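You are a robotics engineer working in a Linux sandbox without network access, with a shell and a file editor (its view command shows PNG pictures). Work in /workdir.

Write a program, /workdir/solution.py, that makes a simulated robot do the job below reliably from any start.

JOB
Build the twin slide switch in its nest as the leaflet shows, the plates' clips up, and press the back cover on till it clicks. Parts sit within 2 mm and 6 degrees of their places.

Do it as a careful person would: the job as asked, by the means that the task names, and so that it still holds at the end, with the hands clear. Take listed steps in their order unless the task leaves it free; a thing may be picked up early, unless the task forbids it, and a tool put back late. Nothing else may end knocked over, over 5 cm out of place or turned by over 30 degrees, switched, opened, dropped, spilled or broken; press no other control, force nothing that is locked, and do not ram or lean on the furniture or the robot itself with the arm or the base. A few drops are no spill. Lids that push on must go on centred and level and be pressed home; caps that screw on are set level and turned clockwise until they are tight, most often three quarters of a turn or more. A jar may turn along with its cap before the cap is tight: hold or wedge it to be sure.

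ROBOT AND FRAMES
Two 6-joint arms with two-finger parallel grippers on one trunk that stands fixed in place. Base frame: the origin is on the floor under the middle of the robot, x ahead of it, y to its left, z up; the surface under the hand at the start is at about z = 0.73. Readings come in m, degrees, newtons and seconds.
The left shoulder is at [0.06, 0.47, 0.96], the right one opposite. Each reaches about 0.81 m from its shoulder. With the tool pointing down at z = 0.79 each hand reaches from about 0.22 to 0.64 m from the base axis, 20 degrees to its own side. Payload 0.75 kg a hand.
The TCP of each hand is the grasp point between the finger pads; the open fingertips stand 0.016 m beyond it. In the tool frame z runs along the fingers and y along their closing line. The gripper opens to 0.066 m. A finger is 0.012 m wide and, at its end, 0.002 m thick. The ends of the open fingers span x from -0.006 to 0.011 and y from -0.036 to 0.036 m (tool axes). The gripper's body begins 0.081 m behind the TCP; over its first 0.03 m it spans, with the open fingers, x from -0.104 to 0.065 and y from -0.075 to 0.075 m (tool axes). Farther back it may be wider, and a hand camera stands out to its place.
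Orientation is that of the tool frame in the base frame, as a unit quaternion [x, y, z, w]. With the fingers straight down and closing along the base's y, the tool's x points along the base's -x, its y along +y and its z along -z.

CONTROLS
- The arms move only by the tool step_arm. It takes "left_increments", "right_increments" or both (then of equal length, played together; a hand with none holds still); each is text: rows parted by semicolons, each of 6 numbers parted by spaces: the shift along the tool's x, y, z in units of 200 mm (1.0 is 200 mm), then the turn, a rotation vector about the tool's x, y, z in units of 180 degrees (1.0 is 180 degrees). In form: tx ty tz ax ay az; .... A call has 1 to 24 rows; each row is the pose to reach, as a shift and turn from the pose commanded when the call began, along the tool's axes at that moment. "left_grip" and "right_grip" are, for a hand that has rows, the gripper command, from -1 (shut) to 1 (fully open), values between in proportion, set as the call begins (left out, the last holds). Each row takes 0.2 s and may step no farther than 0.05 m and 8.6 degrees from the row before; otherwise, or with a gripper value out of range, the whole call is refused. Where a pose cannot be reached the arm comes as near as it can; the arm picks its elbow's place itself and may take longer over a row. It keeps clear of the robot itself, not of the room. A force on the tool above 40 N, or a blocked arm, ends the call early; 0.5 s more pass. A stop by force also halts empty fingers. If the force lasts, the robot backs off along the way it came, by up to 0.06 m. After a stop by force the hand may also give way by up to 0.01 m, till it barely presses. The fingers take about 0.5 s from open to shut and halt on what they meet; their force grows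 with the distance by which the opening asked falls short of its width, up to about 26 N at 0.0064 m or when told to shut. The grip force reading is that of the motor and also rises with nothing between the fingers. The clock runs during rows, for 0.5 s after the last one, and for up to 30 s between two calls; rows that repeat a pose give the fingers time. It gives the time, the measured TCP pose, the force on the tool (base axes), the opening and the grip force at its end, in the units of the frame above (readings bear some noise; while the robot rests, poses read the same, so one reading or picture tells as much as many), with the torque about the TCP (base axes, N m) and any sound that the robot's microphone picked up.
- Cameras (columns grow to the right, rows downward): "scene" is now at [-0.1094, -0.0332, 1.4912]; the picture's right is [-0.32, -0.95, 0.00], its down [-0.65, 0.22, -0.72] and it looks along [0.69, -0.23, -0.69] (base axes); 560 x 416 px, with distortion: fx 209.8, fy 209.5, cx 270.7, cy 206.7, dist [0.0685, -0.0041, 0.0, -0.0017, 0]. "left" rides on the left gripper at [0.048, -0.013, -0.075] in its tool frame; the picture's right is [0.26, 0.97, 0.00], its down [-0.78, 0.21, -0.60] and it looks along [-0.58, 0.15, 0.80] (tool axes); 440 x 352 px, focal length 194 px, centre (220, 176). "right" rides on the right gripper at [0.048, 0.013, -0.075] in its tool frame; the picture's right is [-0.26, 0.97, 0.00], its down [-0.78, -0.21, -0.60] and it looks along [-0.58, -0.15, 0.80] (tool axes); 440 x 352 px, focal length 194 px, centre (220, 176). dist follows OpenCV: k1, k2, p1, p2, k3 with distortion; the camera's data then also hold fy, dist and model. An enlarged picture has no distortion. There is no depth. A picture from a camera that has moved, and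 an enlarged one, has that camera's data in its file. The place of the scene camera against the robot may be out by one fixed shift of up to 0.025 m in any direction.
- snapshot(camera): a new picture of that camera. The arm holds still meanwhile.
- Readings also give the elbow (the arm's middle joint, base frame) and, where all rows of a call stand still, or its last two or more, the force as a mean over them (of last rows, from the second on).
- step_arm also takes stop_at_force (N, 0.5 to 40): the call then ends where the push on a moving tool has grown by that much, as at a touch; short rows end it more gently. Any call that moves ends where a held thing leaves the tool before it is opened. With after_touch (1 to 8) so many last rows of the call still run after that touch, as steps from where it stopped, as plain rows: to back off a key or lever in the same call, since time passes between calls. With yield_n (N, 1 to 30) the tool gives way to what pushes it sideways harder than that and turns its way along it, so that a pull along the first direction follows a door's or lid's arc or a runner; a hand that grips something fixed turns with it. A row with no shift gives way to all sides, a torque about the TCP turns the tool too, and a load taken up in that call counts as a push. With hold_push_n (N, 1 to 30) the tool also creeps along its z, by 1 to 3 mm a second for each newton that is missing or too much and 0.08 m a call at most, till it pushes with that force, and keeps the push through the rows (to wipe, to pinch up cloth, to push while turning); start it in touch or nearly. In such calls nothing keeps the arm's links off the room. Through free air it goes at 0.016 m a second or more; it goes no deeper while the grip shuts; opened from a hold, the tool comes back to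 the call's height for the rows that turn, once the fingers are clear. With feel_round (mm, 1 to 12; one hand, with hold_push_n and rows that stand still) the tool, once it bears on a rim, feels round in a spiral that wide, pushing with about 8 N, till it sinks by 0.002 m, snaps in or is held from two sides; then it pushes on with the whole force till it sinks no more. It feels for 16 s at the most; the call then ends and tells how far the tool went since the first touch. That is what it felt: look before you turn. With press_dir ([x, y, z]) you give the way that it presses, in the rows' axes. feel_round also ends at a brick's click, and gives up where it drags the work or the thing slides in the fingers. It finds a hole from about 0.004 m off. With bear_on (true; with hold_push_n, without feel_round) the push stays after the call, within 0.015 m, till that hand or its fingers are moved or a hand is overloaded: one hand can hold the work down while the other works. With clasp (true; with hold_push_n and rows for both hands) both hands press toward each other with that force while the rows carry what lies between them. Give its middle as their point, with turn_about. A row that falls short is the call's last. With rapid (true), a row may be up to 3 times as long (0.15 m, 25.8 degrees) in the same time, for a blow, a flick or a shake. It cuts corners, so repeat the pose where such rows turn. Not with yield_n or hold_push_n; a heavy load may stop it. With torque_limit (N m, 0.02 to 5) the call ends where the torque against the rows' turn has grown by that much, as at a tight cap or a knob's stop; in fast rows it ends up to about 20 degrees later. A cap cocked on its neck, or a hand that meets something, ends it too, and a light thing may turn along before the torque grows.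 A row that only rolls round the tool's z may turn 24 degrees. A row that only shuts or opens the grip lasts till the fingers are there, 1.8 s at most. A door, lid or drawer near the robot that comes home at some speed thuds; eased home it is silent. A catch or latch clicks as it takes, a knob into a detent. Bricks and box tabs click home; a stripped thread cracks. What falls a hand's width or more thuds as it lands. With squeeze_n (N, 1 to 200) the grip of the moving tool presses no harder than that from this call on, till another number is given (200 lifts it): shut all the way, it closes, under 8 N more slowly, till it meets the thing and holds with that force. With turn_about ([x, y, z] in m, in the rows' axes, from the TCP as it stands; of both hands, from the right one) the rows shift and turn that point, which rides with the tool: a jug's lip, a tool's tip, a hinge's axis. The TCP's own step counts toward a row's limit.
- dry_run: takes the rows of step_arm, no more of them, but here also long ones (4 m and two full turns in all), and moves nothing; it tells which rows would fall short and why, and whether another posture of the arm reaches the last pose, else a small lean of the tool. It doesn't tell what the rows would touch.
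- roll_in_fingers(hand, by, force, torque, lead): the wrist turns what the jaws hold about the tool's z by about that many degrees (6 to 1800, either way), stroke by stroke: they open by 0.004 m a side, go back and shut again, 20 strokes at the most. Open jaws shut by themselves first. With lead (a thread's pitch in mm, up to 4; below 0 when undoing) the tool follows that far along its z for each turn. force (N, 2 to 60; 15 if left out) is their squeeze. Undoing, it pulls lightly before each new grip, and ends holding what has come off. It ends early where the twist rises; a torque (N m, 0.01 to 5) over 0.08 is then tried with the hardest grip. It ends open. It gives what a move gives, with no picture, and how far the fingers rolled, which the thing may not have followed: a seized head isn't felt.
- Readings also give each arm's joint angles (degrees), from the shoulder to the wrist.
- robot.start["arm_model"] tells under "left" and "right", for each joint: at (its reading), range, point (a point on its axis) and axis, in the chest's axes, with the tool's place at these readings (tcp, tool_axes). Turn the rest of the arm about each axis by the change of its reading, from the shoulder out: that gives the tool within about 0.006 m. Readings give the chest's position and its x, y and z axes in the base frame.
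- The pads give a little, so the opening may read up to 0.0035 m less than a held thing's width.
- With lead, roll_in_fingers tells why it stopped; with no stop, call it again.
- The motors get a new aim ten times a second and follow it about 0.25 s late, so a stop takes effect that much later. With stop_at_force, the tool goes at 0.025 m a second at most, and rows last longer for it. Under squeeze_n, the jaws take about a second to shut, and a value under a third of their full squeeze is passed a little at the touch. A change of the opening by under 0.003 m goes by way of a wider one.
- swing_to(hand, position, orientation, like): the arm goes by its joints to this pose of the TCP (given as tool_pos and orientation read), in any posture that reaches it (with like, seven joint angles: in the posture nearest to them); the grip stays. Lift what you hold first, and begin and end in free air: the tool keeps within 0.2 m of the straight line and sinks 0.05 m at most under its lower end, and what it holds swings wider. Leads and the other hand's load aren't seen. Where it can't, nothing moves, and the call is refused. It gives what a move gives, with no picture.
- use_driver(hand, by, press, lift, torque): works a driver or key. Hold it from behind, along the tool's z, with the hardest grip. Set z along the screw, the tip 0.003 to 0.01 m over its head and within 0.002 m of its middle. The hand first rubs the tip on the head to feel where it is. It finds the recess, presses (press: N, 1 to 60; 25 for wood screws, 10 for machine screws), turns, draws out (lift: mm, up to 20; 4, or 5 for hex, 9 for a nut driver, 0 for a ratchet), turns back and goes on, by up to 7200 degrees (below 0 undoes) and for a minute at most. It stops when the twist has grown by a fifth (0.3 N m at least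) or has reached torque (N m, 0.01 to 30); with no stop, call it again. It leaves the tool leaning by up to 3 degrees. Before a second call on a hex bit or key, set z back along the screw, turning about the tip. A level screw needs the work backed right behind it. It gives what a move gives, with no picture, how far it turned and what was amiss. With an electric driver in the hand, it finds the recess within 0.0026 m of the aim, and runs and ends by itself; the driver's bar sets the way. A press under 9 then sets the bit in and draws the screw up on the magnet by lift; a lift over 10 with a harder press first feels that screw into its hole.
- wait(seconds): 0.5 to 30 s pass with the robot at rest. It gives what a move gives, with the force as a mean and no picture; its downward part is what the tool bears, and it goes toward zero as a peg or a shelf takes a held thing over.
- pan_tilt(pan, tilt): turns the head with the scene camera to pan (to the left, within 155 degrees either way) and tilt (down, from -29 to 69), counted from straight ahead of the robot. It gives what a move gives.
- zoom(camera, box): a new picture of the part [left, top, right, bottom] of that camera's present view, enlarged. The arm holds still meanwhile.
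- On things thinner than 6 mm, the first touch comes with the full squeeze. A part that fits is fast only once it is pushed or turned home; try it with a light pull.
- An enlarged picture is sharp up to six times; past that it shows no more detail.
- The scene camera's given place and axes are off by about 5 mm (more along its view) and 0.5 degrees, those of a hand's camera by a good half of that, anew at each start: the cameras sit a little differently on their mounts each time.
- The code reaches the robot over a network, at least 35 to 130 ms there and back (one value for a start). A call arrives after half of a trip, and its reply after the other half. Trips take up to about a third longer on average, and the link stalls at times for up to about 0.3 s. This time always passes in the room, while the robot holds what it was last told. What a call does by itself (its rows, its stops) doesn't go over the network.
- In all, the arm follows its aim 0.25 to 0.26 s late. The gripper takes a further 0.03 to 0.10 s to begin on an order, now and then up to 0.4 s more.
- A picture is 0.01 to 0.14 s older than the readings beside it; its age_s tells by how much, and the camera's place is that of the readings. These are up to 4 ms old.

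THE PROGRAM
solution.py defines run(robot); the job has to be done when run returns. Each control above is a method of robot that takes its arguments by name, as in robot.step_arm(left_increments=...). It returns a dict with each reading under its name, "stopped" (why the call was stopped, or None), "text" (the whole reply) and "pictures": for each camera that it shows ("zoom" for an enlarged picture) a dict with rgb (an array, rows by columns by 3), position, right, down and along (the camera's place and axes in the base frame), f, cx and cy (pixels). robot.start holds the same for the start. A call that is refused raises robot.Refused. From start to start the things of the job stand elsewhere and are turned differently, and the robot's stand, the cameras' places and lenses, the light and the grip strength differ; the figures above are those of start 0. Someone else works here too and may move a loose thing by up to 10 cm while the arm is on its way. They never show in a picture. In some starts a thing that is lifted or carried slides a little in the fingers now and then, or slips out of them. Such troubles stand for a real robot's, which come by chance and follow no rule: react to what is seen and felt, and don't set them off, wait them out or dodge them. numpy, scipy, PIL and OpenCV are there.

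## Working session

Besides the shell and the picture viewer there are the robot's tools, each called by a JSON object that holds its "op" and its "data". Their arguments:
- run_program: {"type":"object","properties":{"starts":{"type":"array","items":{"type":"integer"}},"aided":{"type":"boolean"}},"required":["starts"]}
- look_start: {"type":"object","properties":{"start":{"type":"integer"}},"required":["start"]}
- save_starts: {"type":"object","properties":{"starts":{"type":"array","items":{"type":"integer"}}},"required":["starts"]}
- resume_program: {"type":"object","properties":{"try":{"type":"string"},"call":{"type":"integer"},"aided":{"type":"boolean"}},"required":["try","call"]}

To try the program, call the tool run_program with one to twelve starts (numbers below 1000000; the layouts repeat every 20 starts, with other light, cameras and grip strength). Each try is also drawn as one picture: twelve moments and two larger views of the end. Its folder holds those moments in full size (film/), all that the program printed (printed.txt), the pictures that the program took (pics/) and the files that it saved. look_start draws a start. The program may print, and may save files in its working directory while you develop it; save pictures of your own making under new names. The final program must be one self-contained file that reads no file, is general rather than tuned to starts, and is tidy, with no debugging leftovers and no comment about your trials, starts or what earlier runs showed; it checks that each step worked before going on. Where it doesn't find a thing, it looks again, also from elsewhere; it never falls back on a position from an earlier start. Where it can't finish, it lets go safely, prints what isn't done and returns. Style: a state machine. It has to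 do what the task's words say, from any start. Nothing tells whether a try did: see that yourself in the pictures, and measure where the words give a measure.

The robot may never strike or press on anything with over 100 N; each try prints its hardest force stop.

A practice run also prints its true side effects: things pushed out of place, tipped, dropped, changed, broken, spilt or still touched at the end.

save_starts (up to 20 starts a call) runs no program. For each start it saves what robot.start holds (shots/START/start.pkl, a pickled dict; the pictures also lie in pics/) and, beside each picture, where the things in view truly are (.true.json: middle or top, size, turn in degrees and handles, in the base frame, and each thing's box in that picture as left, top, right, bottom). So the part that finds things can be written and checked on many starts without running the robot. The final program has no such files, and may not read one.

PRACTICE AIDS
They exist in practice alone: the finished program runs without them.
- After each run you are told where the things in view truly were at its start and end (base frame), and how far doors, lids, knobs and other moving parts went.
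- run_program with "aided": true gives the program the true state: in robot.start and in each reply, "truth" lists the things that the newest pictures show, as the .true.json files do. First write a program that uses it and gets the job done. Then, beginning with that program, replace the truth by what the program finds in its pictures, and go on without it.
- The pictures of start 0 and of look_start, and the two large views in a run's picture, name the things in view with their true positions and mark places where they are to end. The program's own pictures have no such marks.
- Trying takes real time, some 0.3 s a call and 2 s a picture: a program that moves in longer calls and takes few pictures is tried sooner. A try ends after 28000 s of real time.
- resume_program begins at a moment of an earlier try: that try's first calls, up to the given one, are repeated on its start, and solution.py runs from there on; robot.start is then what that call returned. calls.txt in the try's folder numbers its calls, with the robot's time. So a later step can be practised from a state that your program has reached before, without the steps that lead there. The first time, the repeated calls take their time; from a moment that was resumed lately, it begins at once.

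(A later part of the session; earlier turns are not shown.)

View /tmp/m.png

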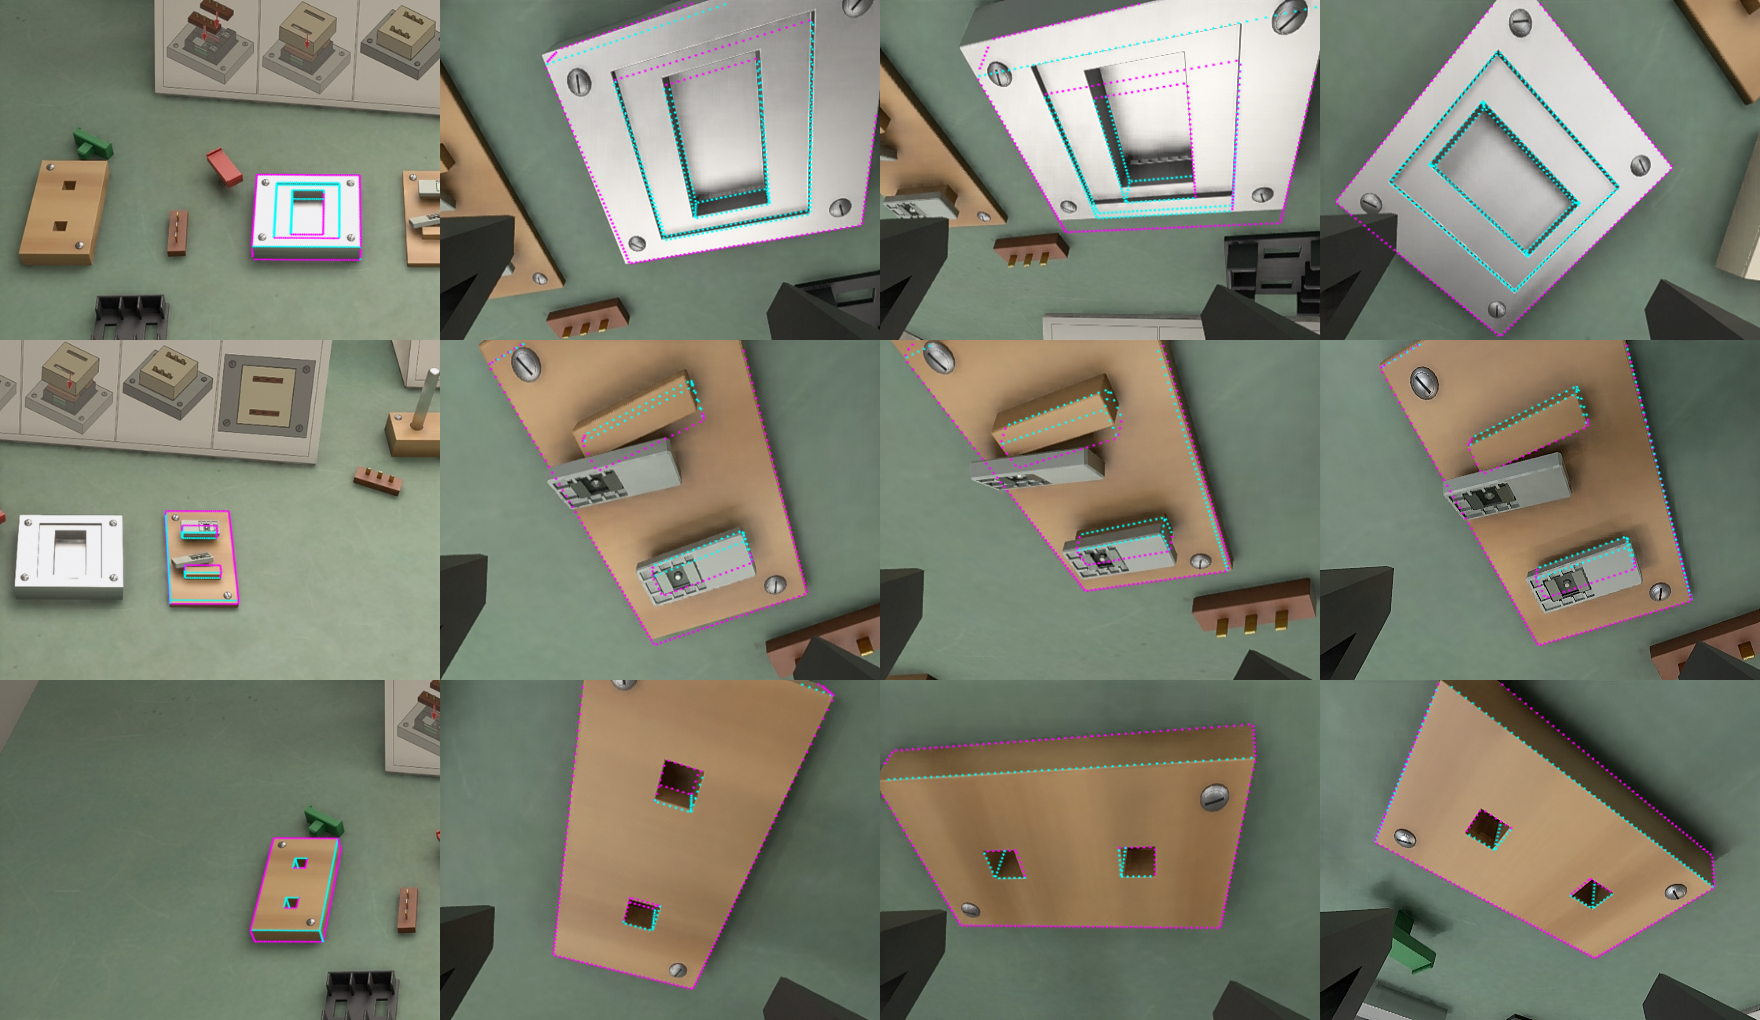

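```bash
cd /workdir; ls; ls src; wc -l src/*; cat build.sh; cat src/p1_base.py src/p2_shapes.py
```

```text
__pycache__
an1.py
an10.py
an11.py
an12.py
an2.py
an3.py
an4.py
an5.py
an6.py
an7.py
an8.py
an9.py
body.py
build.sh
cmp.py
d2.py
dev.py
dims.py
fake.py
fit1.py
fit2.py
k2.py
kin.py
lib0.py
mont.py
notes.py
pics
runs
shots
show.py
solution.py
src
start0
t1.py
t_nudge.py
t_survey.py
t_sv.py
tr.py
vis.py
devhook.py
p1_base.py
p2_shapes.py
p3_vision.py
p4_arm.py
p5_plan.py
   49 src/devhook.py
   74 src/p1_base.py
  120 src/p2_shapes.py
  241 src/p3_vision.py
  199 src/p4_arm.py
  311 src/p5_plan.py
  994 total
#!/bin/bash
# ./build.sh final | dev | test FILE
cd /workdir
case $1 in
 final) cat src/p[1-9]*.py > solution.py;;
 dev) cat src/p[1-9]*.py src/devhook.py src/devjob.py > solution.py;;
 test) cat src/p[1-9]*.py $2 src/devhook.py > solution.py;;
esac
python3 -m py_compile solution.py && wc -l solution.py
"""Builds the twin slide switch in its nest: frame, sliders, plates, terminal blocks, cover.

The scene camera maps the bench. The hand cameras measure every part, its place in the fingers
and its seat by fitting edge models. A state machine (class Job) picks, seats and checks the parts.
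"""
from collections import namedtuple
from itertools import product

import cv2
import numpy as np
from scipy.spatial.transform import Rotation

MM = 1e-3
DEG = np.pi / 180
BENCH = 0.73
X, Y, Z = np.eye(3)


# ---------------------------------------------------------------- poses (4 x 4 matrices)

def shift(x, y=None, z=None):
    T = np.eye(4)
    T[:3, 3] = x if y is None else (x, y, z)
    return T


def turn(vector, about=(0, 0, 0)):
    """The rotation by a rotation vector about a point."""
    T = np.eye(4)
    T[:3, :3] = cv2.Rodrigues(np.asarray(vector, float))[0]
    T[:3, 3] = about - T[:3, :3] @ about
    return T


def inverse(T):
    U = np.eye(4)
    U[:3, :3] = T[:3, :3].T
    U[:3, 3] = -T[:3, 3] @ T[:3, :3]
    return U


def apply(T, points):
    return np.asarray(points, float) @ T[:3, :3].T + T[:3, 3]


def rotvec(T):
    return Rotation.from_matrix(T[:3, :3]).as_rotvec()


def norm(v):
    return np.linalg.norm(v, axis=-1)


def angle(A, B):
    return np.arccos(np.clip((np.sum(A[:3, :3] * B[:3, :3]) - 1) / 2, -1, 1))


def difference(A, B):
    """The shift and the rotation vector that lead from B to A."""
    return np.r_[A[:3, 3] - B[:3, 3], rotvec(A @ inverse(B))]


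def blend(A, B, share):
    """The pose that lies the given share of the way from A to B."""
    T = A @ turn(share * rotvec(inverse(A) @ B))
    T[:3, 3] += share * (B[:3, 3] - A[:3, 3])
    return T


def ramp(value, middle, width):
    return np.clip((value - middle) / width + 0.5, 0, 1)


HALF_TURN = turn(np.pi * Z)


# ---------------------------------------------------------------- shapes of the things

class Shape:
    """A union of boxes (x0, x1, y0, y1, z0, z1, edge radius; mm) with points along its edges."""

    def __init__(self, boxes, spacing=1.5):
        boxes = np.array(boxes, float) * MM
        self.low, self.high = boxes[:, 0:6:2], boxes[:, 1:6:2]
        self.centre = (self.low.min(0) + self.high.max(0)) / 2
        self.radius = norm(self.high.max(0) - self.centre)
        self.corners = np.array([list(product(*zip(a, b))) for a, b in zip(self.low, self.high)])
        rows = []
        for low, high, radius in zip(self.low, self.high, boxes[:, 6]):
            for k, i, j in product(range(3), (-1, 1), (-1, 1)):
                along, u, v = np.roll(np.eye(3), -k, 0) * [[1], [i], [j]]
                count = int((high - low)[k] / (spacing * MM))
                for t in (np.arange(count) + 0.5) / max(count, 1) if count > 1 else ():
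                    point = (low + high) / 2 + (high - low) / 2 * (u + v + along * (2 * t - 1))
                    rows.append(np.r_[point, along, u, v, radius])
        rows = np.array(rows)
        point, u, v = rows[:, 0:3], rows[:, 6:9], rows[:, 9:12]
        across, beside_u, beside_v = (self.distance(point + 0.06 * MM * d) < 0 for d in (u + v, u - v, v - u))
        convex = ~(across | beside_u | beside_v)
        keep = convex | (across.astype(int) + beside_u + beside_v == 2)
        outward = np.where((across & beside_u)[:, None], -u, u) + np.where((across & beside_v)[:, None], -v, v)
        self.point, self.along, self.u, self.v = point[keep], rows[keep, 3:6], u[keep], v[keep]
        self.outward, self.convex, self.rounding = outward[keep], convex[keep], (rows[:, 12] * convex)[keep]

    def distance(self, points):
        """How far points lie outside the shape; negative inside."""
        gap = np.maximum(self.low - points[:, None], points[:, None] - self.high)
        return (norm(np.maximum(gap, 0)) + np.minimum(gap.max(2), 0)).min(1)

    def hides(self, points, eye, grow=0.0):
        """Which of the points the shape hides from an eye."""
        ray = (eye - points + 1e-12)[:, None]
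        a, b = (self.low - grow - points[:, None]) / ray, (self.high + grow - points[:, None]) / ray
        enter, leave = np.minimum(a, b).max(2), np.maximum(a, b).min(2)
        return ((leave > np.maximum(enter, 0)) & (enter < 1)).any(1)

    def edges(self, eye, every=1):
        """Points of the edges that an eye sees, their directions and how well they tend to show."""
        k = np.arange(0, len(self.point), every)
        k = k[~self.hides(self.point[k] + 0.05 * MM * self.outward[k], eye)]
        u, v, rounding = self.u[k], self.v[k], self.rounding[k]
        a, b = (np.sum((eye - self.point[k]) * side, 1) for side in (u, v))
        outline = (a * b < 0) & self.convex[k]
        normal = np.where(outline[:, None], u * np.abs(b)[:, None] + v * np.abs(a)[:, None], u + v)
        points = self.point[k] + rounding[:, None] * (normal / norm(normal)[:, None] - u - v)
        return points, self.along[k], np.where(outline, 1.0, np.where(rounding > 0, 0.15, 0.5))


class Fingers(Shape):
    """The two wedge fingers in the tool frame, at a given opening."""
    TIP = np.array([3.1, 0, 16]) * MM
    HALF_WIDTH = 4.9 * MM

    def __init__(self, gap, length=40 * MM):
        def section(side, back):
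            x0, x1 = -1.8 * MM - 0.367 * back, 8 * MM + 0.198 * back
            y0, y1 = side * (gap / 2 + 0.10 * back), side * (gap / 2 + 1.5 * MM + 0.45 * back)
            return np.array([(x, y, self.TIP[2] - back) for x, y in ((x0, y0), (x1, y0), (x1, y1), (x0, y1))])

        self.centre, self.faces, rows = self.TIP, [], []
        self.corners = np.array([np.r_[section(side, 0), section(side, 70 * MM)] for side in (-1, 1)])
        for side in (-1, 1):
            tip, root = section(side, 0), section(side, length)
            normals = side * np.cross(root - tip, np.roll(tip, -1, 0) - tip)
            normals = np.r_[normals / norm(normals)[:, None], [Z]]
            self.faces.append((normals, np.sum(normals * tip[[0, 1, 2, 3, 0]], 1)))
            for k in range(4):
                for end, other, count in ((root[k], normals[k - 1], 24), (tip[(k + 1) % 4], Z, 2 if k % 2 else 8)):
                    way = end - tip[k]
                    rows += [np.r_[tip[k] + way * (n + 0.5) / count, way / norm(way), normals[k], other]
                             for n in range(count)]
        self.point, self.along, self.u, self.v = np.split(np.array(rows), 4, axis=1)
        self.outward, self.rounding = self.u + self.v, np.full(len(rows), 1e-6)
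        self.convex = self.rounding > 0

    def hides(self, points, eye, grow=0.0):
        hidden = np.zeros(len(points), bool)
        for normals, offsets in self.faces:
            slope = (eye - points) @ normals.T + 1e-12
            t = (offsets + grow - points @ normals.T) / slope
            hidden |= np.where(slope > 0, t, 1).min(1) > np.where(slope < 0, t, 0).max(1)
        return hidden


def slab(x, y, z0, z1, radius=0.0, at=(0, 0)):
    return [(at[0] - x, at[0] + x, at[1] - y, at[1] + y, z0, z1, radius)]


def holed(x, y, z0, z1, hole_x, hole_y, hole_at):
    """A slab with rectangular holes in a row along y."""
    limits = [-y] + [c + side * hole_y for c in hole_at for side in (-1, 1)] + [y]
    return ([(-x, -hole_x, -y, y, z0, z1, 0), (hole_x, x, -y, y, z0, z1, 0)]
            + [(-hole_x, hole_x, a, b, z0, z1, 0) for a, b in zip(limits[::2], limits[1::2])])


def frame_boxes():
    boxes = holed(29.3, 31.7, 0, 3.65, 9, 5.35, (-18.05, 18.05))
    for side in (-1, 1):
        boxes += slab(1.4, 29.3, 3.65, 20.6, 0.8, (25.6 * side, 0))
        for y in (-28.1, -7.95, 7.95, 28.1):
            boxes += slab(5.95, 1.2, 3.65, 20.6, 0.8, (18.25 * side, y))
    return boxes


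NEST = Shape(slab(49.3, 41.6, 0, 3.4) + holed(49.3, 41.6, 3.4, 15.73, 15.05, 25.7, (0,))
             + holed(49.3, 41.6, 15.73, 18.6, 29.8, 31.95, (0,)), 2.0)
RACK = Shape(slab(28.8, 47.7, 0, 6) + slab(15.3, 4, 6, 14, 0, (0, -24)) + slab(15.3, 4, 6, 14, 0, (0, 24)), 2.0)
HOLDER = Shape(holed(29, 50, 0, 15, 5.45, 5.45, (-21.5, 21.5)), 2.0)
FRAME = Shape(frame_boxes(), 2.0)
SLIDER = Shape(slab(4.9, 4.7, 0, 14, 0.6) + slab(21, 8.4, 14, 21.3, 0.5)
               + slab(1, 8.4, 21.3, 24.3, 0.8, (-20, 0)) + slab(1, 8.4, 21.3, 24.3, 0.8, (20, 0)))
PLATE = Shape(slab(18.6, 8.45, 0, 4.8, 0.8), 1.0)
TERMINAL = Shape(slab(23.4, 8.4, 0, 8.4, 0.2) + sum((slab(2.35, 0.65, 8.4, 18, 0.2, (x, 0)) for x in (-12, 0, 12)), []))
COVER = Shape(holed(29.3, 31.7, 22.5, 25, 16.6, 2.8, (-18.1, 18.1)) + holed(29.3, 31.7, 0, 22.5, 27.3, 29.6, (0,)), 2.0)
```

```bash
cd /workdir; cat src/p3_vision.py
```

```text
# ---------------------------------------------------------------- seeing

Sighting = namedtuple('Sighting', 'pose quality seen')


class Picture:
    """An undistorted picture and the pose of its camera."""

    def __init__(self, data):
        self.rgb = np.asarray(data['rgb'])[..., :3].astype(np.float32)
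        self.size = np.array(self.rgb.shape[1::-1])
        self.focal, self.middle = data['f'], np.array([data['cx'], data['cy']]) - 0.5
        self.pose = shift(data['position'])
        axes = np.array([data['right'], data['down'], data['along']]).T
        self.pose[:3, :3] = Rotation.from_matrix(axes).as_matrix()
        self.smooth = cv2.GaussianBlur(self.rgb, (0, 0), 0.8)
        self.maps = None

    @property
    def eye(self):
        return self.pose[:3, 3]

    def pixels(self, points):
        local = apply(inverse(self.pose), points)
        return self.middle + self.focal * local[..., :2] / np.maximum(local[..., 2:], 0.005)

    def scale(self, point):
        """The size of a pixel at a point."""
        return (point - self.eye) @ self.pose[:3, 2] / self.focal

    def rays(self, pixels):
        flat = (pixels - self.middle) / self.focal
        return np.concatenate([flat, np.ones_like(flat[..., :1])], -1) @ self.pose[:3, :3].T

    def ground(self, pixels, height):
        rays = self.rays(pixels)
        return self.eye + rays * (height - self.eye[2]) / rays[..., 2:]

    def shows(self, pixels, border=3):
        return np.all((pixels > border) & (pixels < self.size - 1 - border), -1)

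    def silhouette(self, things, grow=0):
        """A mask of the (shape, pose) pairs, grown by some pixels."""
        mask = np.zeros(self.rgb.shape[:2], np.uint8)
        for shape, pose in things:
            for corners in self.pixels(apply(pose, shape.corners)):
                hull = cv2.convexHull(np.round(corners * 8).astype(np.int32))
                cv2.fillConvexPoly(mask, hull, 1, shift=3)
        return cv2.dilate(mask, np.ones((2 * int(grow) + 1,) * 2, np.uint8)) > 0

    def colour(self, name):
        """How much each pixel has the named colour, judged against the green mat around it."""
        if self.maps is None:
            logs = np.log(self.smooth + 8)
            tone = np.dstack([logs.mean(2), logs[..., 0] - logs[..., 1], logs[..., 2] - logs[..., 1]])
            greenish = (tone[..., 1] < -0.07) & (tone[..., 1] > -0.36) & (tone[..., 2] < -0.03)
            usual = np.median(tone[greenish], 0) if greenish.mean() > 0.02 else np.array([4.8, -0.17, -0.16])
            weight = (norm((tone - usual) * [0.12, 1, 1]) < 0.08).astype(np.float32)[..., None]
            sums = cv2.resize(np.dstack([tone * weight, weight]), None, fx=1 / 8, fy=1 / 8, interpolation=cv2.INTER_AREA)
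            sums = cv2.resize(cv2.GaussianBlur(sums, (0, 0), 5), tuple(self.size))
            light, a, b = np.moveaxis(tone - (sums[..., :3] + 0.02 * usual) / (sums[..., 3:] + 0.02), 2, 0)
            strength, hue = np.hypot(a - 0.16, b - 0.14), np.arctan2(b - 0.14, a - 0.16) / DEG
            greyness = 0.78 * a + 0.62 * b
            grey = ramp(greyness, 0.09, 0.08) * ramp(-strength, -0.22, 0.1)
            warm = ramp(strength, 0.2, 0.12) * ramp(hue, -85, 20) * ramp(-hue, -30, 20)
            maps = {'green': ramp(-greyness, 0.13, 0.1),
                    'red': warm * ramp(hue, -19, 10),
                    'brown': warm * ramp(-hue, 17, 10),
                    'dark': np.maximum(grey * ramp(-light, 0, 0.4), ramp(-light, 1.1, 0.4)),
                    'pale': grey * ramp(light, -0.6, 0.4),
                    'mat': ramp(-np.hypot(a, b), -0.11, 0.08) * ramp(light, -1.1, 0.3)}
            self.maps = {key: value.astype(np.float32) for key, value in maps.items()}
        return self.maps[name]


def zoom(robot, camera, pose, points):
    """An enlarged picture of the points, by a camera that has about this pose."""
    view = robot.start['pictures'][camera]
    size = np.array(np.shape(view['rgb'])[1::-1])
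    local = apply(inverse(pose), np.reshape(points, (-1, 3)))
    flat = local[:, :2] / np.maximum(local[:, 2:], 0.02)
    pixels = np.clip(view['f'] * flat + (view['cx'], view['cy']), 0, size)
    half = np.clip(np.max(np.ptp(pixels, axis=0) / size), 1 / 6, 1) * size / 2
    middle = np.clip((pixels.min(0) + pixels.max(0)) / 2, half, size - half)
    box = np.round(np.r_[middle - half, middle + half]).astype(int).tolist()
    return Picture(robot.zoom(camera=camera, box=box)['pictures']['zoom'])


def cube(centre, half):
    return centre + half * np.array(list(product((-1, 1), repeat=3)))


def sample(image, pixels):
    pixels = pixels.astype(np.float32)
    return cv2.remap(image, pixels[..., 0], pixels[..., 1], cv2.INTER_LINEAR, borderMode=cv2.BORDER_REPLICATE)


def edges_in_view(picture, shape, pose, others, every=1):
    """The shape's edge points that the picture shows, and their share of those that it could show."""
    points, along, weight = shape.edges(apply(inverse(pose), picture.eye), every)
    world = apply(pose, points)
    keep = picture.shows(picture.pixels(world))
    for other, other_pose in others:
        back = inverse(other_pose)
        grow = 0.6 * MM if isinstance(other, Fingers) else 0.3 * MM
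        keep &= ~other.hides(apply(back, world), apply(back, picture.eye), grow)
    return points[keep], along[keep], weight[keep], weight[keep].sum() / max(weight.sum(), 1e-9)


def edge_normals(picture, pose, points, along):
    pixels = picture.pixels(apply(pose, points))
    tangent = picture.pixels(apply(pose, points + 0.1 * MM * along)) - pixels
    return pixels, tangent[:, ::-1] * [-1, 1] / (norm(tangent)[:, None] + 1e-12)


def nearest_edges(picture, pixels, normals, reach):
    """For each pixel, the distance along its normal to a picture edge and that edge's contrast."""
    steps = np.arange(-np.ceil(reach) - 1, np.ceil(reach) + 1.5, 0.5)
    lines = pixels[:, None] + normals[:, None] * steps[:, None]
    tangent = (normals[:, ::-1] * [1, -1])[:, None]
    profile = sum(sample(picture.smooth, lines + side * tangent) for side in (-2, 0, 2)) / 3
    slope = norm(profile[:, 2:] - profile[:, :-2]) / np.sqrt(profile[:, 1:-1].mean(2) / 100 + 0.1)
    peaks = (slope[:, 1:-1] >= slope[:, 2:]) & (slope[:, 1:-1] > slope[:, :-2])
    best = np.argmax(np.sqrt(slope[:, 1:-1]) * peaks * np.exp(-(steps[2:-2] / reach) ** 2), 1)
    row = np.arange(len(pixels))
    a, b, c = (slope[row, best + k] for k in range(3))
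    return steps[best + 2] + np.clip(0.25 * (a - c) / np.minimum(a - 2 * b + c, -1e-6), -1, 1), b * peaks[row, best]


def fit(picture, shape, pose, spread, others=(), reach=2.5, prior=None, axes=np.eye(3)):
    """Draws a pose onto the picture's edges within reach (mm). The spread says how far the pose
    may lie from the prior: along the axes in mm, then about them in degrees."""
    prior = pose if prior is None else prior
    stiffness = 1 / (np.array(spread) * np.repeat([MM, DEG], 3)) ** 2
    scale = picture.scale(apply(pose, shape.centre))
    wide, tight = max(reach * MM / scale, 2.5), max(0.5 * MM / scale, 1.5)
    for span in np.geomspace(max(wide, tight), tight, 5):
        points, along, weight, seen = edges_in_view(picture, shape, pose, others)
        if len(points) < 12:
            return Sighting(pose, 0.0, 0.0)
        pixels, normals = edge_normals(picture, pose, points, along)
        miss, contrast = nearest_edges(picture, pixels, normals, span)
        centre, world = apply(pose, shape.centre), apply(pose, points)
        push = np.c_[normals * picture.focal, -np.sum(normals * (pixels - picture.middle), 1)]
        push = push @ picture.pose[:3, :3].T / (picture.scale(world) * picture.focal)[:, None]
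        rates = np.c_[push @ axes, np.cross(world - centre, push) @ axes]
        astray = np.r_[(centre - apply(prior, shape.centre)) @ axes, rotvec(pose @ inverse(prior)) @ axes]
        trust = weight * np.minimum(contrast / 12, 1) / (1 + (0.35 * MM / scale) ** 2)
        step = np.zeros(6)
        for width in (0.7, 0.4, 0.3):
            w = trust / (1 + ((miss - rates @ step) / (width * span)) ** 2) ** 2
            step = np.linalg.solve(rates.T @ (rates * w[:, None]) + np.diag(stiffness),
                                   rates.T @ (w * miss) - stiffness * astray)
        pose = shift(axes @ step[:3]) @ turn(axes @ step[3:], centre) @ pose
    found = ramp(contrast, 4, 4) * np.exp(-((miss - rates @ step) / (0.7 * tight)) ** 2)
    return Sighting(pose, np.sum(weight * found) / weight.sum(), seen)


def colour_match(picture, shape, pose, colour, others):
    """How much more of the colour lies inside the shape's outline than just outside it, on its worst sides."""
    centre = apply(pose, shape.centre)
    band = max(2.5 * MM / picture.scale(centre), 2)
    inside = picture.silhouette([(shape, pose)])
    depth, distance = (cv2.distanceTransform(mask.astype(np.uint8), cv2.DIST_L2, 3) for mask in (inside, ~inside))
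    v, u = np.nonzero((depth + distance > 1) & (depth + distance <= 1 + band))
    keep = np.ones(len(u), bool)
    for other, other_pose in others if len(u) else ():
        if norm(apply(other_pose, other.centre) - centre) < 0.15:
            back = inverse(other_pose)
            near = picture.eye + picture.rays(np.c_[u, v]) * picture.scale(centre) * picture.focal
            keep &= ~other.hides(apply(back, near), apply(back, picture.eye), 0.6 * MM)
    u, v = u[keep], v[keep]
    column, row = picture.pixels(centre)
    sector = (np.arctan2(v - row, u - column) // (np.pi / 4)) % 8
    amount, within = picture.colour(colour)[v, u], inside[v, u]
    contrasts = np.sort([amount[(sector == k) & within].mean() - amount[(sector == k) & ~within].mean()
                         for k in range(8) if min(np.sum((sector == k) & within), np.sum((sector == k) & ~within)) > 5])
    return (contrasts.mean() + contrasts[:2].mean()) / 2 if len(contrasts) > 2 else 0.0


def match_templates(picture, shape, colour, poses, radius, others):
    """Slides each pose across the picture by up to the radius; gives (score, pose) for its best place."""
    centre = apply(poses[0], shape.centre)
    cell = max(0.9 * MM, picture.scale(centre))
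    shrink, span = picture.scale(centre) / cell, int(radius / cell) + 1
    half = span + int(1.6 * shape.radius / cell) + 12
    origin = picture.pixels(centre) * shrink - half
    grid = (np.dstack(np.mgrid[:2 * half + 1, :2 * half + 1][::-1]) + origin) / shrink
    blocked = picture.silhouette([thing for thing in others if isinstance(thing[0], Fingers)], 2 / shrink)
    free = picture.shows(grid, 1) & (sample(blocked.astype(np.float32), grid) < 0.5)
    patch = sample(cv2.GaussianBlur(picture.rgb, (0, 0), 0.7 / shrink), grid)
    dx, dy = (cv2.Sobel(np.sqrt(patch + 10), cv2.CV_32F, *order) / 8 for order in ((1, 0), (0, 1)))
    size = np.sqrt(np.sum(dx * dx + dy * dy, 2)) + 1e-6
    maps = []
    for heading in np.arange(12) * np.pi / 12:
        agree = (norm(dx * np.cos(heading) + dy * np.sin(heading)) / size) ** 8 * np.minimum(size / 0.4, 1)
        agree = cv2.dilate(np.where(free, agree, 0.3).astype(np.float32), np.ones((3, 3), np.uint8))
        maps.append(cv2.GaussianBlur(agree, (0, 0), 0.9))
    maps.append(np.where(free, sample(picture.colour(colour), grid), 0.35).astype(np.float32))
    windows = np.lib.stride_tricks.sliding_window_view(np.array(maps), (2 * span + 1,) * 2, (1, 2))
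    probes = np.mgrid[-1:1:19j, -1:1:19j].reshape(2, -1).T * (shape.radius + 3 * MM) / picture.scale(centre)
    results = []
    for pose in poses:
        middle, back = apply(pose, shape.centre), inverse(pose)
        eye = apply(back, picture.eye)
        points, along, weight = shape.edges(eye, 1 + len(shape.point) // 170)
        pixels, normals = edge_normals(picture, pose, points, along)
        layer = np.round(np.arctan2(normals[:, 1], normals[:, 0]) / np.pi * 12).astype(int) % 12
        spots = picture.pixels(middle) + probes
        far = apply(back, picture.eye + 3 * picture.rays(spots))
        inside = shape.hides(far, eye)
        ring = shape.hides(far, eye, 3.5 * MM) & ~inside
        pixels = np.r_[pixels, spots[inside], spots[ring]]
        layer = np.r_[layer, np.full(inside.sum() + ring.sum(), 12)]
        weight = np.r_[weight / weight.sum(), inside[inside] * 0.6 / inside.sum(), ring[ring] * -0.6 / ring.sum()]
        u, v = np.clip(np.round(pixels * shrink - origin).astype(int) - span, 0, 2 * (half - span)).T
        score = np.tensordot(weight.astype(np.float32), windows[layer, v, u], 1)
        best = np.array(np.unravel_index(score.argmax(), score.shape))[::-1] - span
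        moved = picture.ground(picture.pixels(middle) + best / shrink, middle[2])
        results.append((score.max(), shift(moved - middle) @ pose))
    return results


def search(picture, shape, colour, poses, radius, spread, others=(), tries=5):
    """The best sighting of a shape that lies within the radius of one of the poses."""
    results = sorted(match_templates(picture, shape, colour, poses, radius, others), key=lambda r: -r[0])
    best, tried = Sighting(poses[0], 0.0, 0.0), []
    for score, pose in results:
        if len(tried) == tries or score < 0.7 * results[0][0]:
            break
        if any(angle(pose, old) < 12 * DEG and norm(pose[:3, 3] - old[:3, 3]) < 5 * MM for old in tried):
            continue
        tried.append(pose)
        rough = fit(picture, shape, pose, spread, others, 3.5)
        found = fit(picture, shape, rough.pose, spread, others, 1.5, pose)
        quality = 0.6 * found.quality + 0.4 * colour_match(picture, shape, found.pose, colour, others)
        if quality * min(1, 0.3 + found.seen) > best.quality:
            best = Sighting(found.pose, quality * min(1, 0.3 + found.seen), found.seen)
    return best
```

```bash
cd /workdir; cat src/p4_arm.py
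```

```text
# ---------------------------------------------------------------- the arms

class Trouble(Exception):
    """A step didn't work."""


class Arm:
    """One arm with its soft joints and its hand camera.

    The motors' readings differ from the tool's true pose by an offset and a twist, which are
    taken anew from every sight of a known thing. All public poses are true poses.
    """
    LIMITS = np.array([[-168, -98, 2, -168, 15, -168], [168, 68.5, 170, 168, 120, 168]]) * DEG
    REACH = 0.597
    OPEN = 66 * MM

    def __init__(self, robot, side):
        self.robot, self.side = robot, side
        model = robot.start['arm_model'][side]
        shoulder, elbow, wrist = np.array(model['point'])[[1, 3, 5]]
        self.shoulder = shoulder + robot.start['chest position']
        self.upper, self.lower, self.hand = norm(np.array([elbow - shoulder, wrist - elbow, model['tcp'] - wrist]))
        ahead = (wrist - shoulder) * [1, 1, 0]
        self.bend = np.arctan2((elbow - shoulder) @ ahead / norm(ahead), (elbow - shoulder)[2]) - model['at'][1] * DEG
        self.signs = np.array([-1, 1, 1, -1, 1, -1]) if side == 'left' else np.ones(6)
        self.offset, self.twist = np.zeros(3), np.eye(3)
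        self.extra_lag = np.zeros((2, 6))
        self.command = None
        self.note(robot.start)
        self.mount = inverse(self.read) @ Picture(robot.start['pictures'][side]).pose
        self.camera = self.mount

    # kinematics

    def forward(self, q):
        """The read pose of the tool at these joint angles, and its Jacobian."""
        links = (shift(self.shoulder), np.eye(4), shift(self.upper * turn(self.bend * Y)[:3, 2]),
                 shift(self.lower * Z), np.eye(4), np.eye(4))
        pose, axes, pivots = np.eye(4), [], []
        for link, axis, value in zip(links, (Z, Y, Y, Z, Y, Z), q):
            pose = pose @ link @ turn(value * axis)
            axes.append(pose[:3, :3] @ axis)
            pivots.append(pose[:3, 3])
        pose = pose @ shift(self.hand * Z)
        return pose, np.c_[np.cross(axes, pose[:3, 3] - pivots), axes].T

    def joints(self, poses):
        """The joint angles for any number of true poses, and the wrist's distance from the shoulder."""
        axes = self.twist.T @ poses[..., :3, :3]
        wrist = poses[..., :3, 3] - self.offset - self.hand * axes[..., 2] - self.shoulder
        reach = norm(wrist)
        cosine = (np.minimum(reach, self.REACH + 5 * MM) ** 2 - self.upper ** 2 - self.lower ** 2)
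        elbow = np.arccos(np.clip(cosine / (2 * self.upper * self.lower), -1, 1))
        yaw = np.arctan2(wrist[..., 1], wrist[..., 0])
        raised = np.arccos(wrist[..., 2] / reach) - np.arctan2(self.lower * np.sin(elbow),
                                                               self.upper + self.lower * np.cos(elbow))
        ahead = np.stack([np.cos(yaw), np.sin(yaw), 0 * yaw], -1)
        sin, cos = np.sin(raised + elbow)[..., None], np.cos(raised + elbow)[..., None]
        M = np.stack([ahead * cos - Z * sin, np.cross(Z, ahead), ahead * sin + Z * cos], -2) @ axes
        return np.stack([yaw, raised - self.bend, elbow + self.bend, np.arctan2(M[..., 1, 2], M[..., 0, 2]),
                         np.arccos(np.clip(M[..., 2, 2], -1, 1)), np.arctan2(M[..., 2, 1], -M[..., 2, 0])], -1), reach

    def strain(self, poses):
        """How awkward poses are for this arm; infinite where it can't take them."""
        q, reach = self.joints(poses)
        within = np.all((q > self.LIMITS[0]) & (q < self.LIMITS[1]), -1) & (reach < self.REACH) & (reach > 0.27)
        eye = (poses @ self.mount[:, 3])[..., :3] - poses[..., :3, 3]
        awkward = np.stack([(reach - 0.56) / 0.03, (q[..., 1] / DEG - 62) / 6, (np.abs(q[..., 5]) / DEG - 150) / 20,
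                            np.arccos(np.clip(-poses[..., 2, 2], -1, 1)) / (35 * DEG), (0.85 - eye[..., 2] / norm(eye)) / 0.3])
        return np.where(within, np.sum(np.maximum(awkward, 0) ** 2, 0), np.inf)

    def true(self, read):
        pose = shift(read[:3, 3] + self.offset)
        pose[:3, :3] = self.twist @ read[:3, :3]
        return pose

    @property
    def pose(self):
        return self.true(self.read)

    def anchor(self, seen, known):
        """Corrects the readings by a thing that was seen in one pose and is known to have another."""
        pose = known @ inverse(seen) @ self.pose
        self.offset, self.twist = pose[:3, 3] - self.read[:3, 3], pose[:3, :3] @ self.read[:3, :3].T

    # readings and pictures

    def note(self, reply):
        self.reply = reply
        self.gap = reply[f'{self.side}_finger_gap']
        self.read = shift(reply[f'{self.side}_tool_pos'])
        self.read[:3, :3] = Rotation.from_quat(reply[f'{self.side}_orientation']).as_matrix()
        q = np.delete(reply[f'{self.side}_joint angles'], 2) * DEG * self.signs
        pose, jacobian = self.forward(q)
        self.q = q + least_change(jacobian, difference(self.read, pose), 0.03 * MM, 0.04 * DEG, np.full(6, 0.04 * DEG))

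    def look(self, points):
        picture = zoom(self.robot, self.side, self.pose @ self.mount, points)
        self.read = picture.pose @ inverse(self.mount)
        picture.pose = self.pose @ self.camera
        return picture

    def fingers(self):
        return Fingers(self.gap), self.pose

    def calibrate(self):
        """Finds out where the camera sits on its mount, from a picture of the fingers."""
        fingers = Fingers(self.gap)
        picture = self.look(apply(self.pose, fingers.point[fingers.point[:, 2] > -12 * MM] * [1.3, 1.15, 1.5]))
        starts = [self.pose @ shift(3 * MM * step) for step in np.r_[[0 * X], np.eye(3), -np.eye(3)]]
        spread = (4, 4, 4, 0.15, 0.15, 0.15)
        rough = [fit(picture, fingers, pose, spread, reach=4, prior=self.pose).pose for pose in starts]
        found = max((fit(picture, fingers, pose, spread, reach=1, prior=self.pose) for pose in rough), key=lambda s: s.quality)
        if found.quality > 0.4:
            self.camera = inverse(found.pose) @ picture.pose
        return found.quality > 0.4

    # moves

    def lag(self, q, way):
        """How far the command must lie beyond the joints to move them each way (-1, 1) or to hold them (0)."""
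        lever = self.forward(q)[1][2]
        upper, lower = np.sin(q[1] + self.bend), np.sin(q[1] + q[2])
        sag = np.array([0, -0.68 - 1.14 * upper, 0.31 - 0.76 * lower, 1.75 * lever[3], 1.55 * lever[4], 0])
        friction = np.array([0.15, 0.75 + 0.6 * upper, 0.35, 0.15, 0.25, 0.13])
        return (sag + way * friction) * DEG + ((1 - way) * self.extra_lag[0] + (1 + way) * self.extra_lag[1]) / 2

    def swing(self, q):
        pose = self.forward(q)[0]
        self.note(self.robot.swing_to(hand=self.side, position=pose[:3, 3].tolist(),
                                      orientation=Rotation.from_matrix(pose[:3, :3]).as_quat().tolist(),
                                      like=np.insert(q * self.signs / DEG, 2, 0).tolist()))
        self.command = pose

    def relax(self):
        """Commands the joints to stay where they are, so that they neither creep nor press."""
        self.swing(self.q + self.lag(self.q, 0))

    def play(self, commands, **options):
        """Sends commanded poses as rows of step_arm."""
        rows = []
        for before, after in zip([self.command] + commands, commands):
            count = 1 + int(max(norm(after[:3, 3] - before[:3, 3]) / 0.045, angle(after, before) / (8.3 * DEG)))
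            rows += [blend(before, after, (k + 1) / count) for k in range(count)]
        for first in range(0, len(rows), 24):
            steps = [inverse(self.command) @ row for row in rows[first:first + 24]]
            text = '; '.join(' '.join(f'{v:.7f}' for v in np.r_[T[:3, 3] / 0.2, rotvec(T) / np.pi]) for T in steps)
            self.note(self.robot.step_arm(**{f'{self.side}_increments': text}, **options))
            self.command = self.command @ steps[-1]
            if self.reply['stopped']:
                reason = self.reply['stopped']
                self.relax()
                raise Trouble(f'the {self.side} arm was stopped: {reason}')

    def glide(self, path, **options):
        """Follows true poses with the joints' friction taken up, and comes to rest at the last."""
        joints = self.joints(np.array(path))[0]
        ways = np.clip(np.diff(np.r_[[self.q], joints], axis=0) / (0.03 * DEG), -1, 1)
        stops = [(self.q, ways[0]), *zip(joints, ways), *[(joints[-1], ways[-1])] * 2, (joints[-1], 0)]
        self.play([self.forward(q + self.lag(q, way))[0] for q, way in stops], **options)

    def line(self, target, step=8 * MM, **options):
        start = self.pose
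        count = 1 + int(max(norm(target[:3, 3] - start[:3, 3]) / step, angle(target, start) / (4 * DEG)))
        self.glide([blend(start, target, (k + 1) / count) for k in range(count)], **options)

    def rise(self, height, **options):
        self.line(shift(height * Z) @ self.pose, **options)

    def lower_to(self, target, learn=0.0):
        """Comes straight down onto a nearby pose, as exactly as the arm can.

        A joint only keeps a steady lag behind its command while it turns, so the tool tilts a little
        on the way, which keeps all six turning. In free air, a share of the miss can be learnt.
        """
        goal = self.joints(target)[0]
        rates = self.forward(goal)[1][:3]
        travels = np.array([[0.3, 0, 2, 0, 0, 0.8], [-0.3, 0, 2, 0, 0, 0.8]]) * DEG
        travels[:, [1, 3, 4]] = np.linalg.solve(rates[:, [1, 3, 4]], (-21 * MM * Z - travels @ rates.T).T).T
        travel = travels[np.abs(travels[:, 3]).argmax()]
        way = np.sign(travel)
        self.swing(goal - travel + self.lag(goal, -way))
        self.swing(goal + self.lag(goal, way))
        self.extra_lag += learn * np.array([way < 0, way > 0]) * np.clip(goal - self.q, -DEG, DEG)

    def jaws(self, gap):
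        """Opens or shuts the fingers where the tool stands."""
        self.play([self.command], **self.grip(gap))

    def grip(self, gap):
        return {f'{self.side}_grip': float(np.clip(2 * gap / self.OPEN - 1, -1, 1))}


def least_change(jacobian, miss, shift_slack, turn_slack, freedom):
    """The joint change that makes up a miss of the tool, by weighted least squares."""
    rates = jacobian * freedom
    return freedom * (rates.T @ np.linalg.solve(rates @ rates.T + np.diag(np.repeat([shift_slack, turn_slack], 3) ** 2), miss))
```

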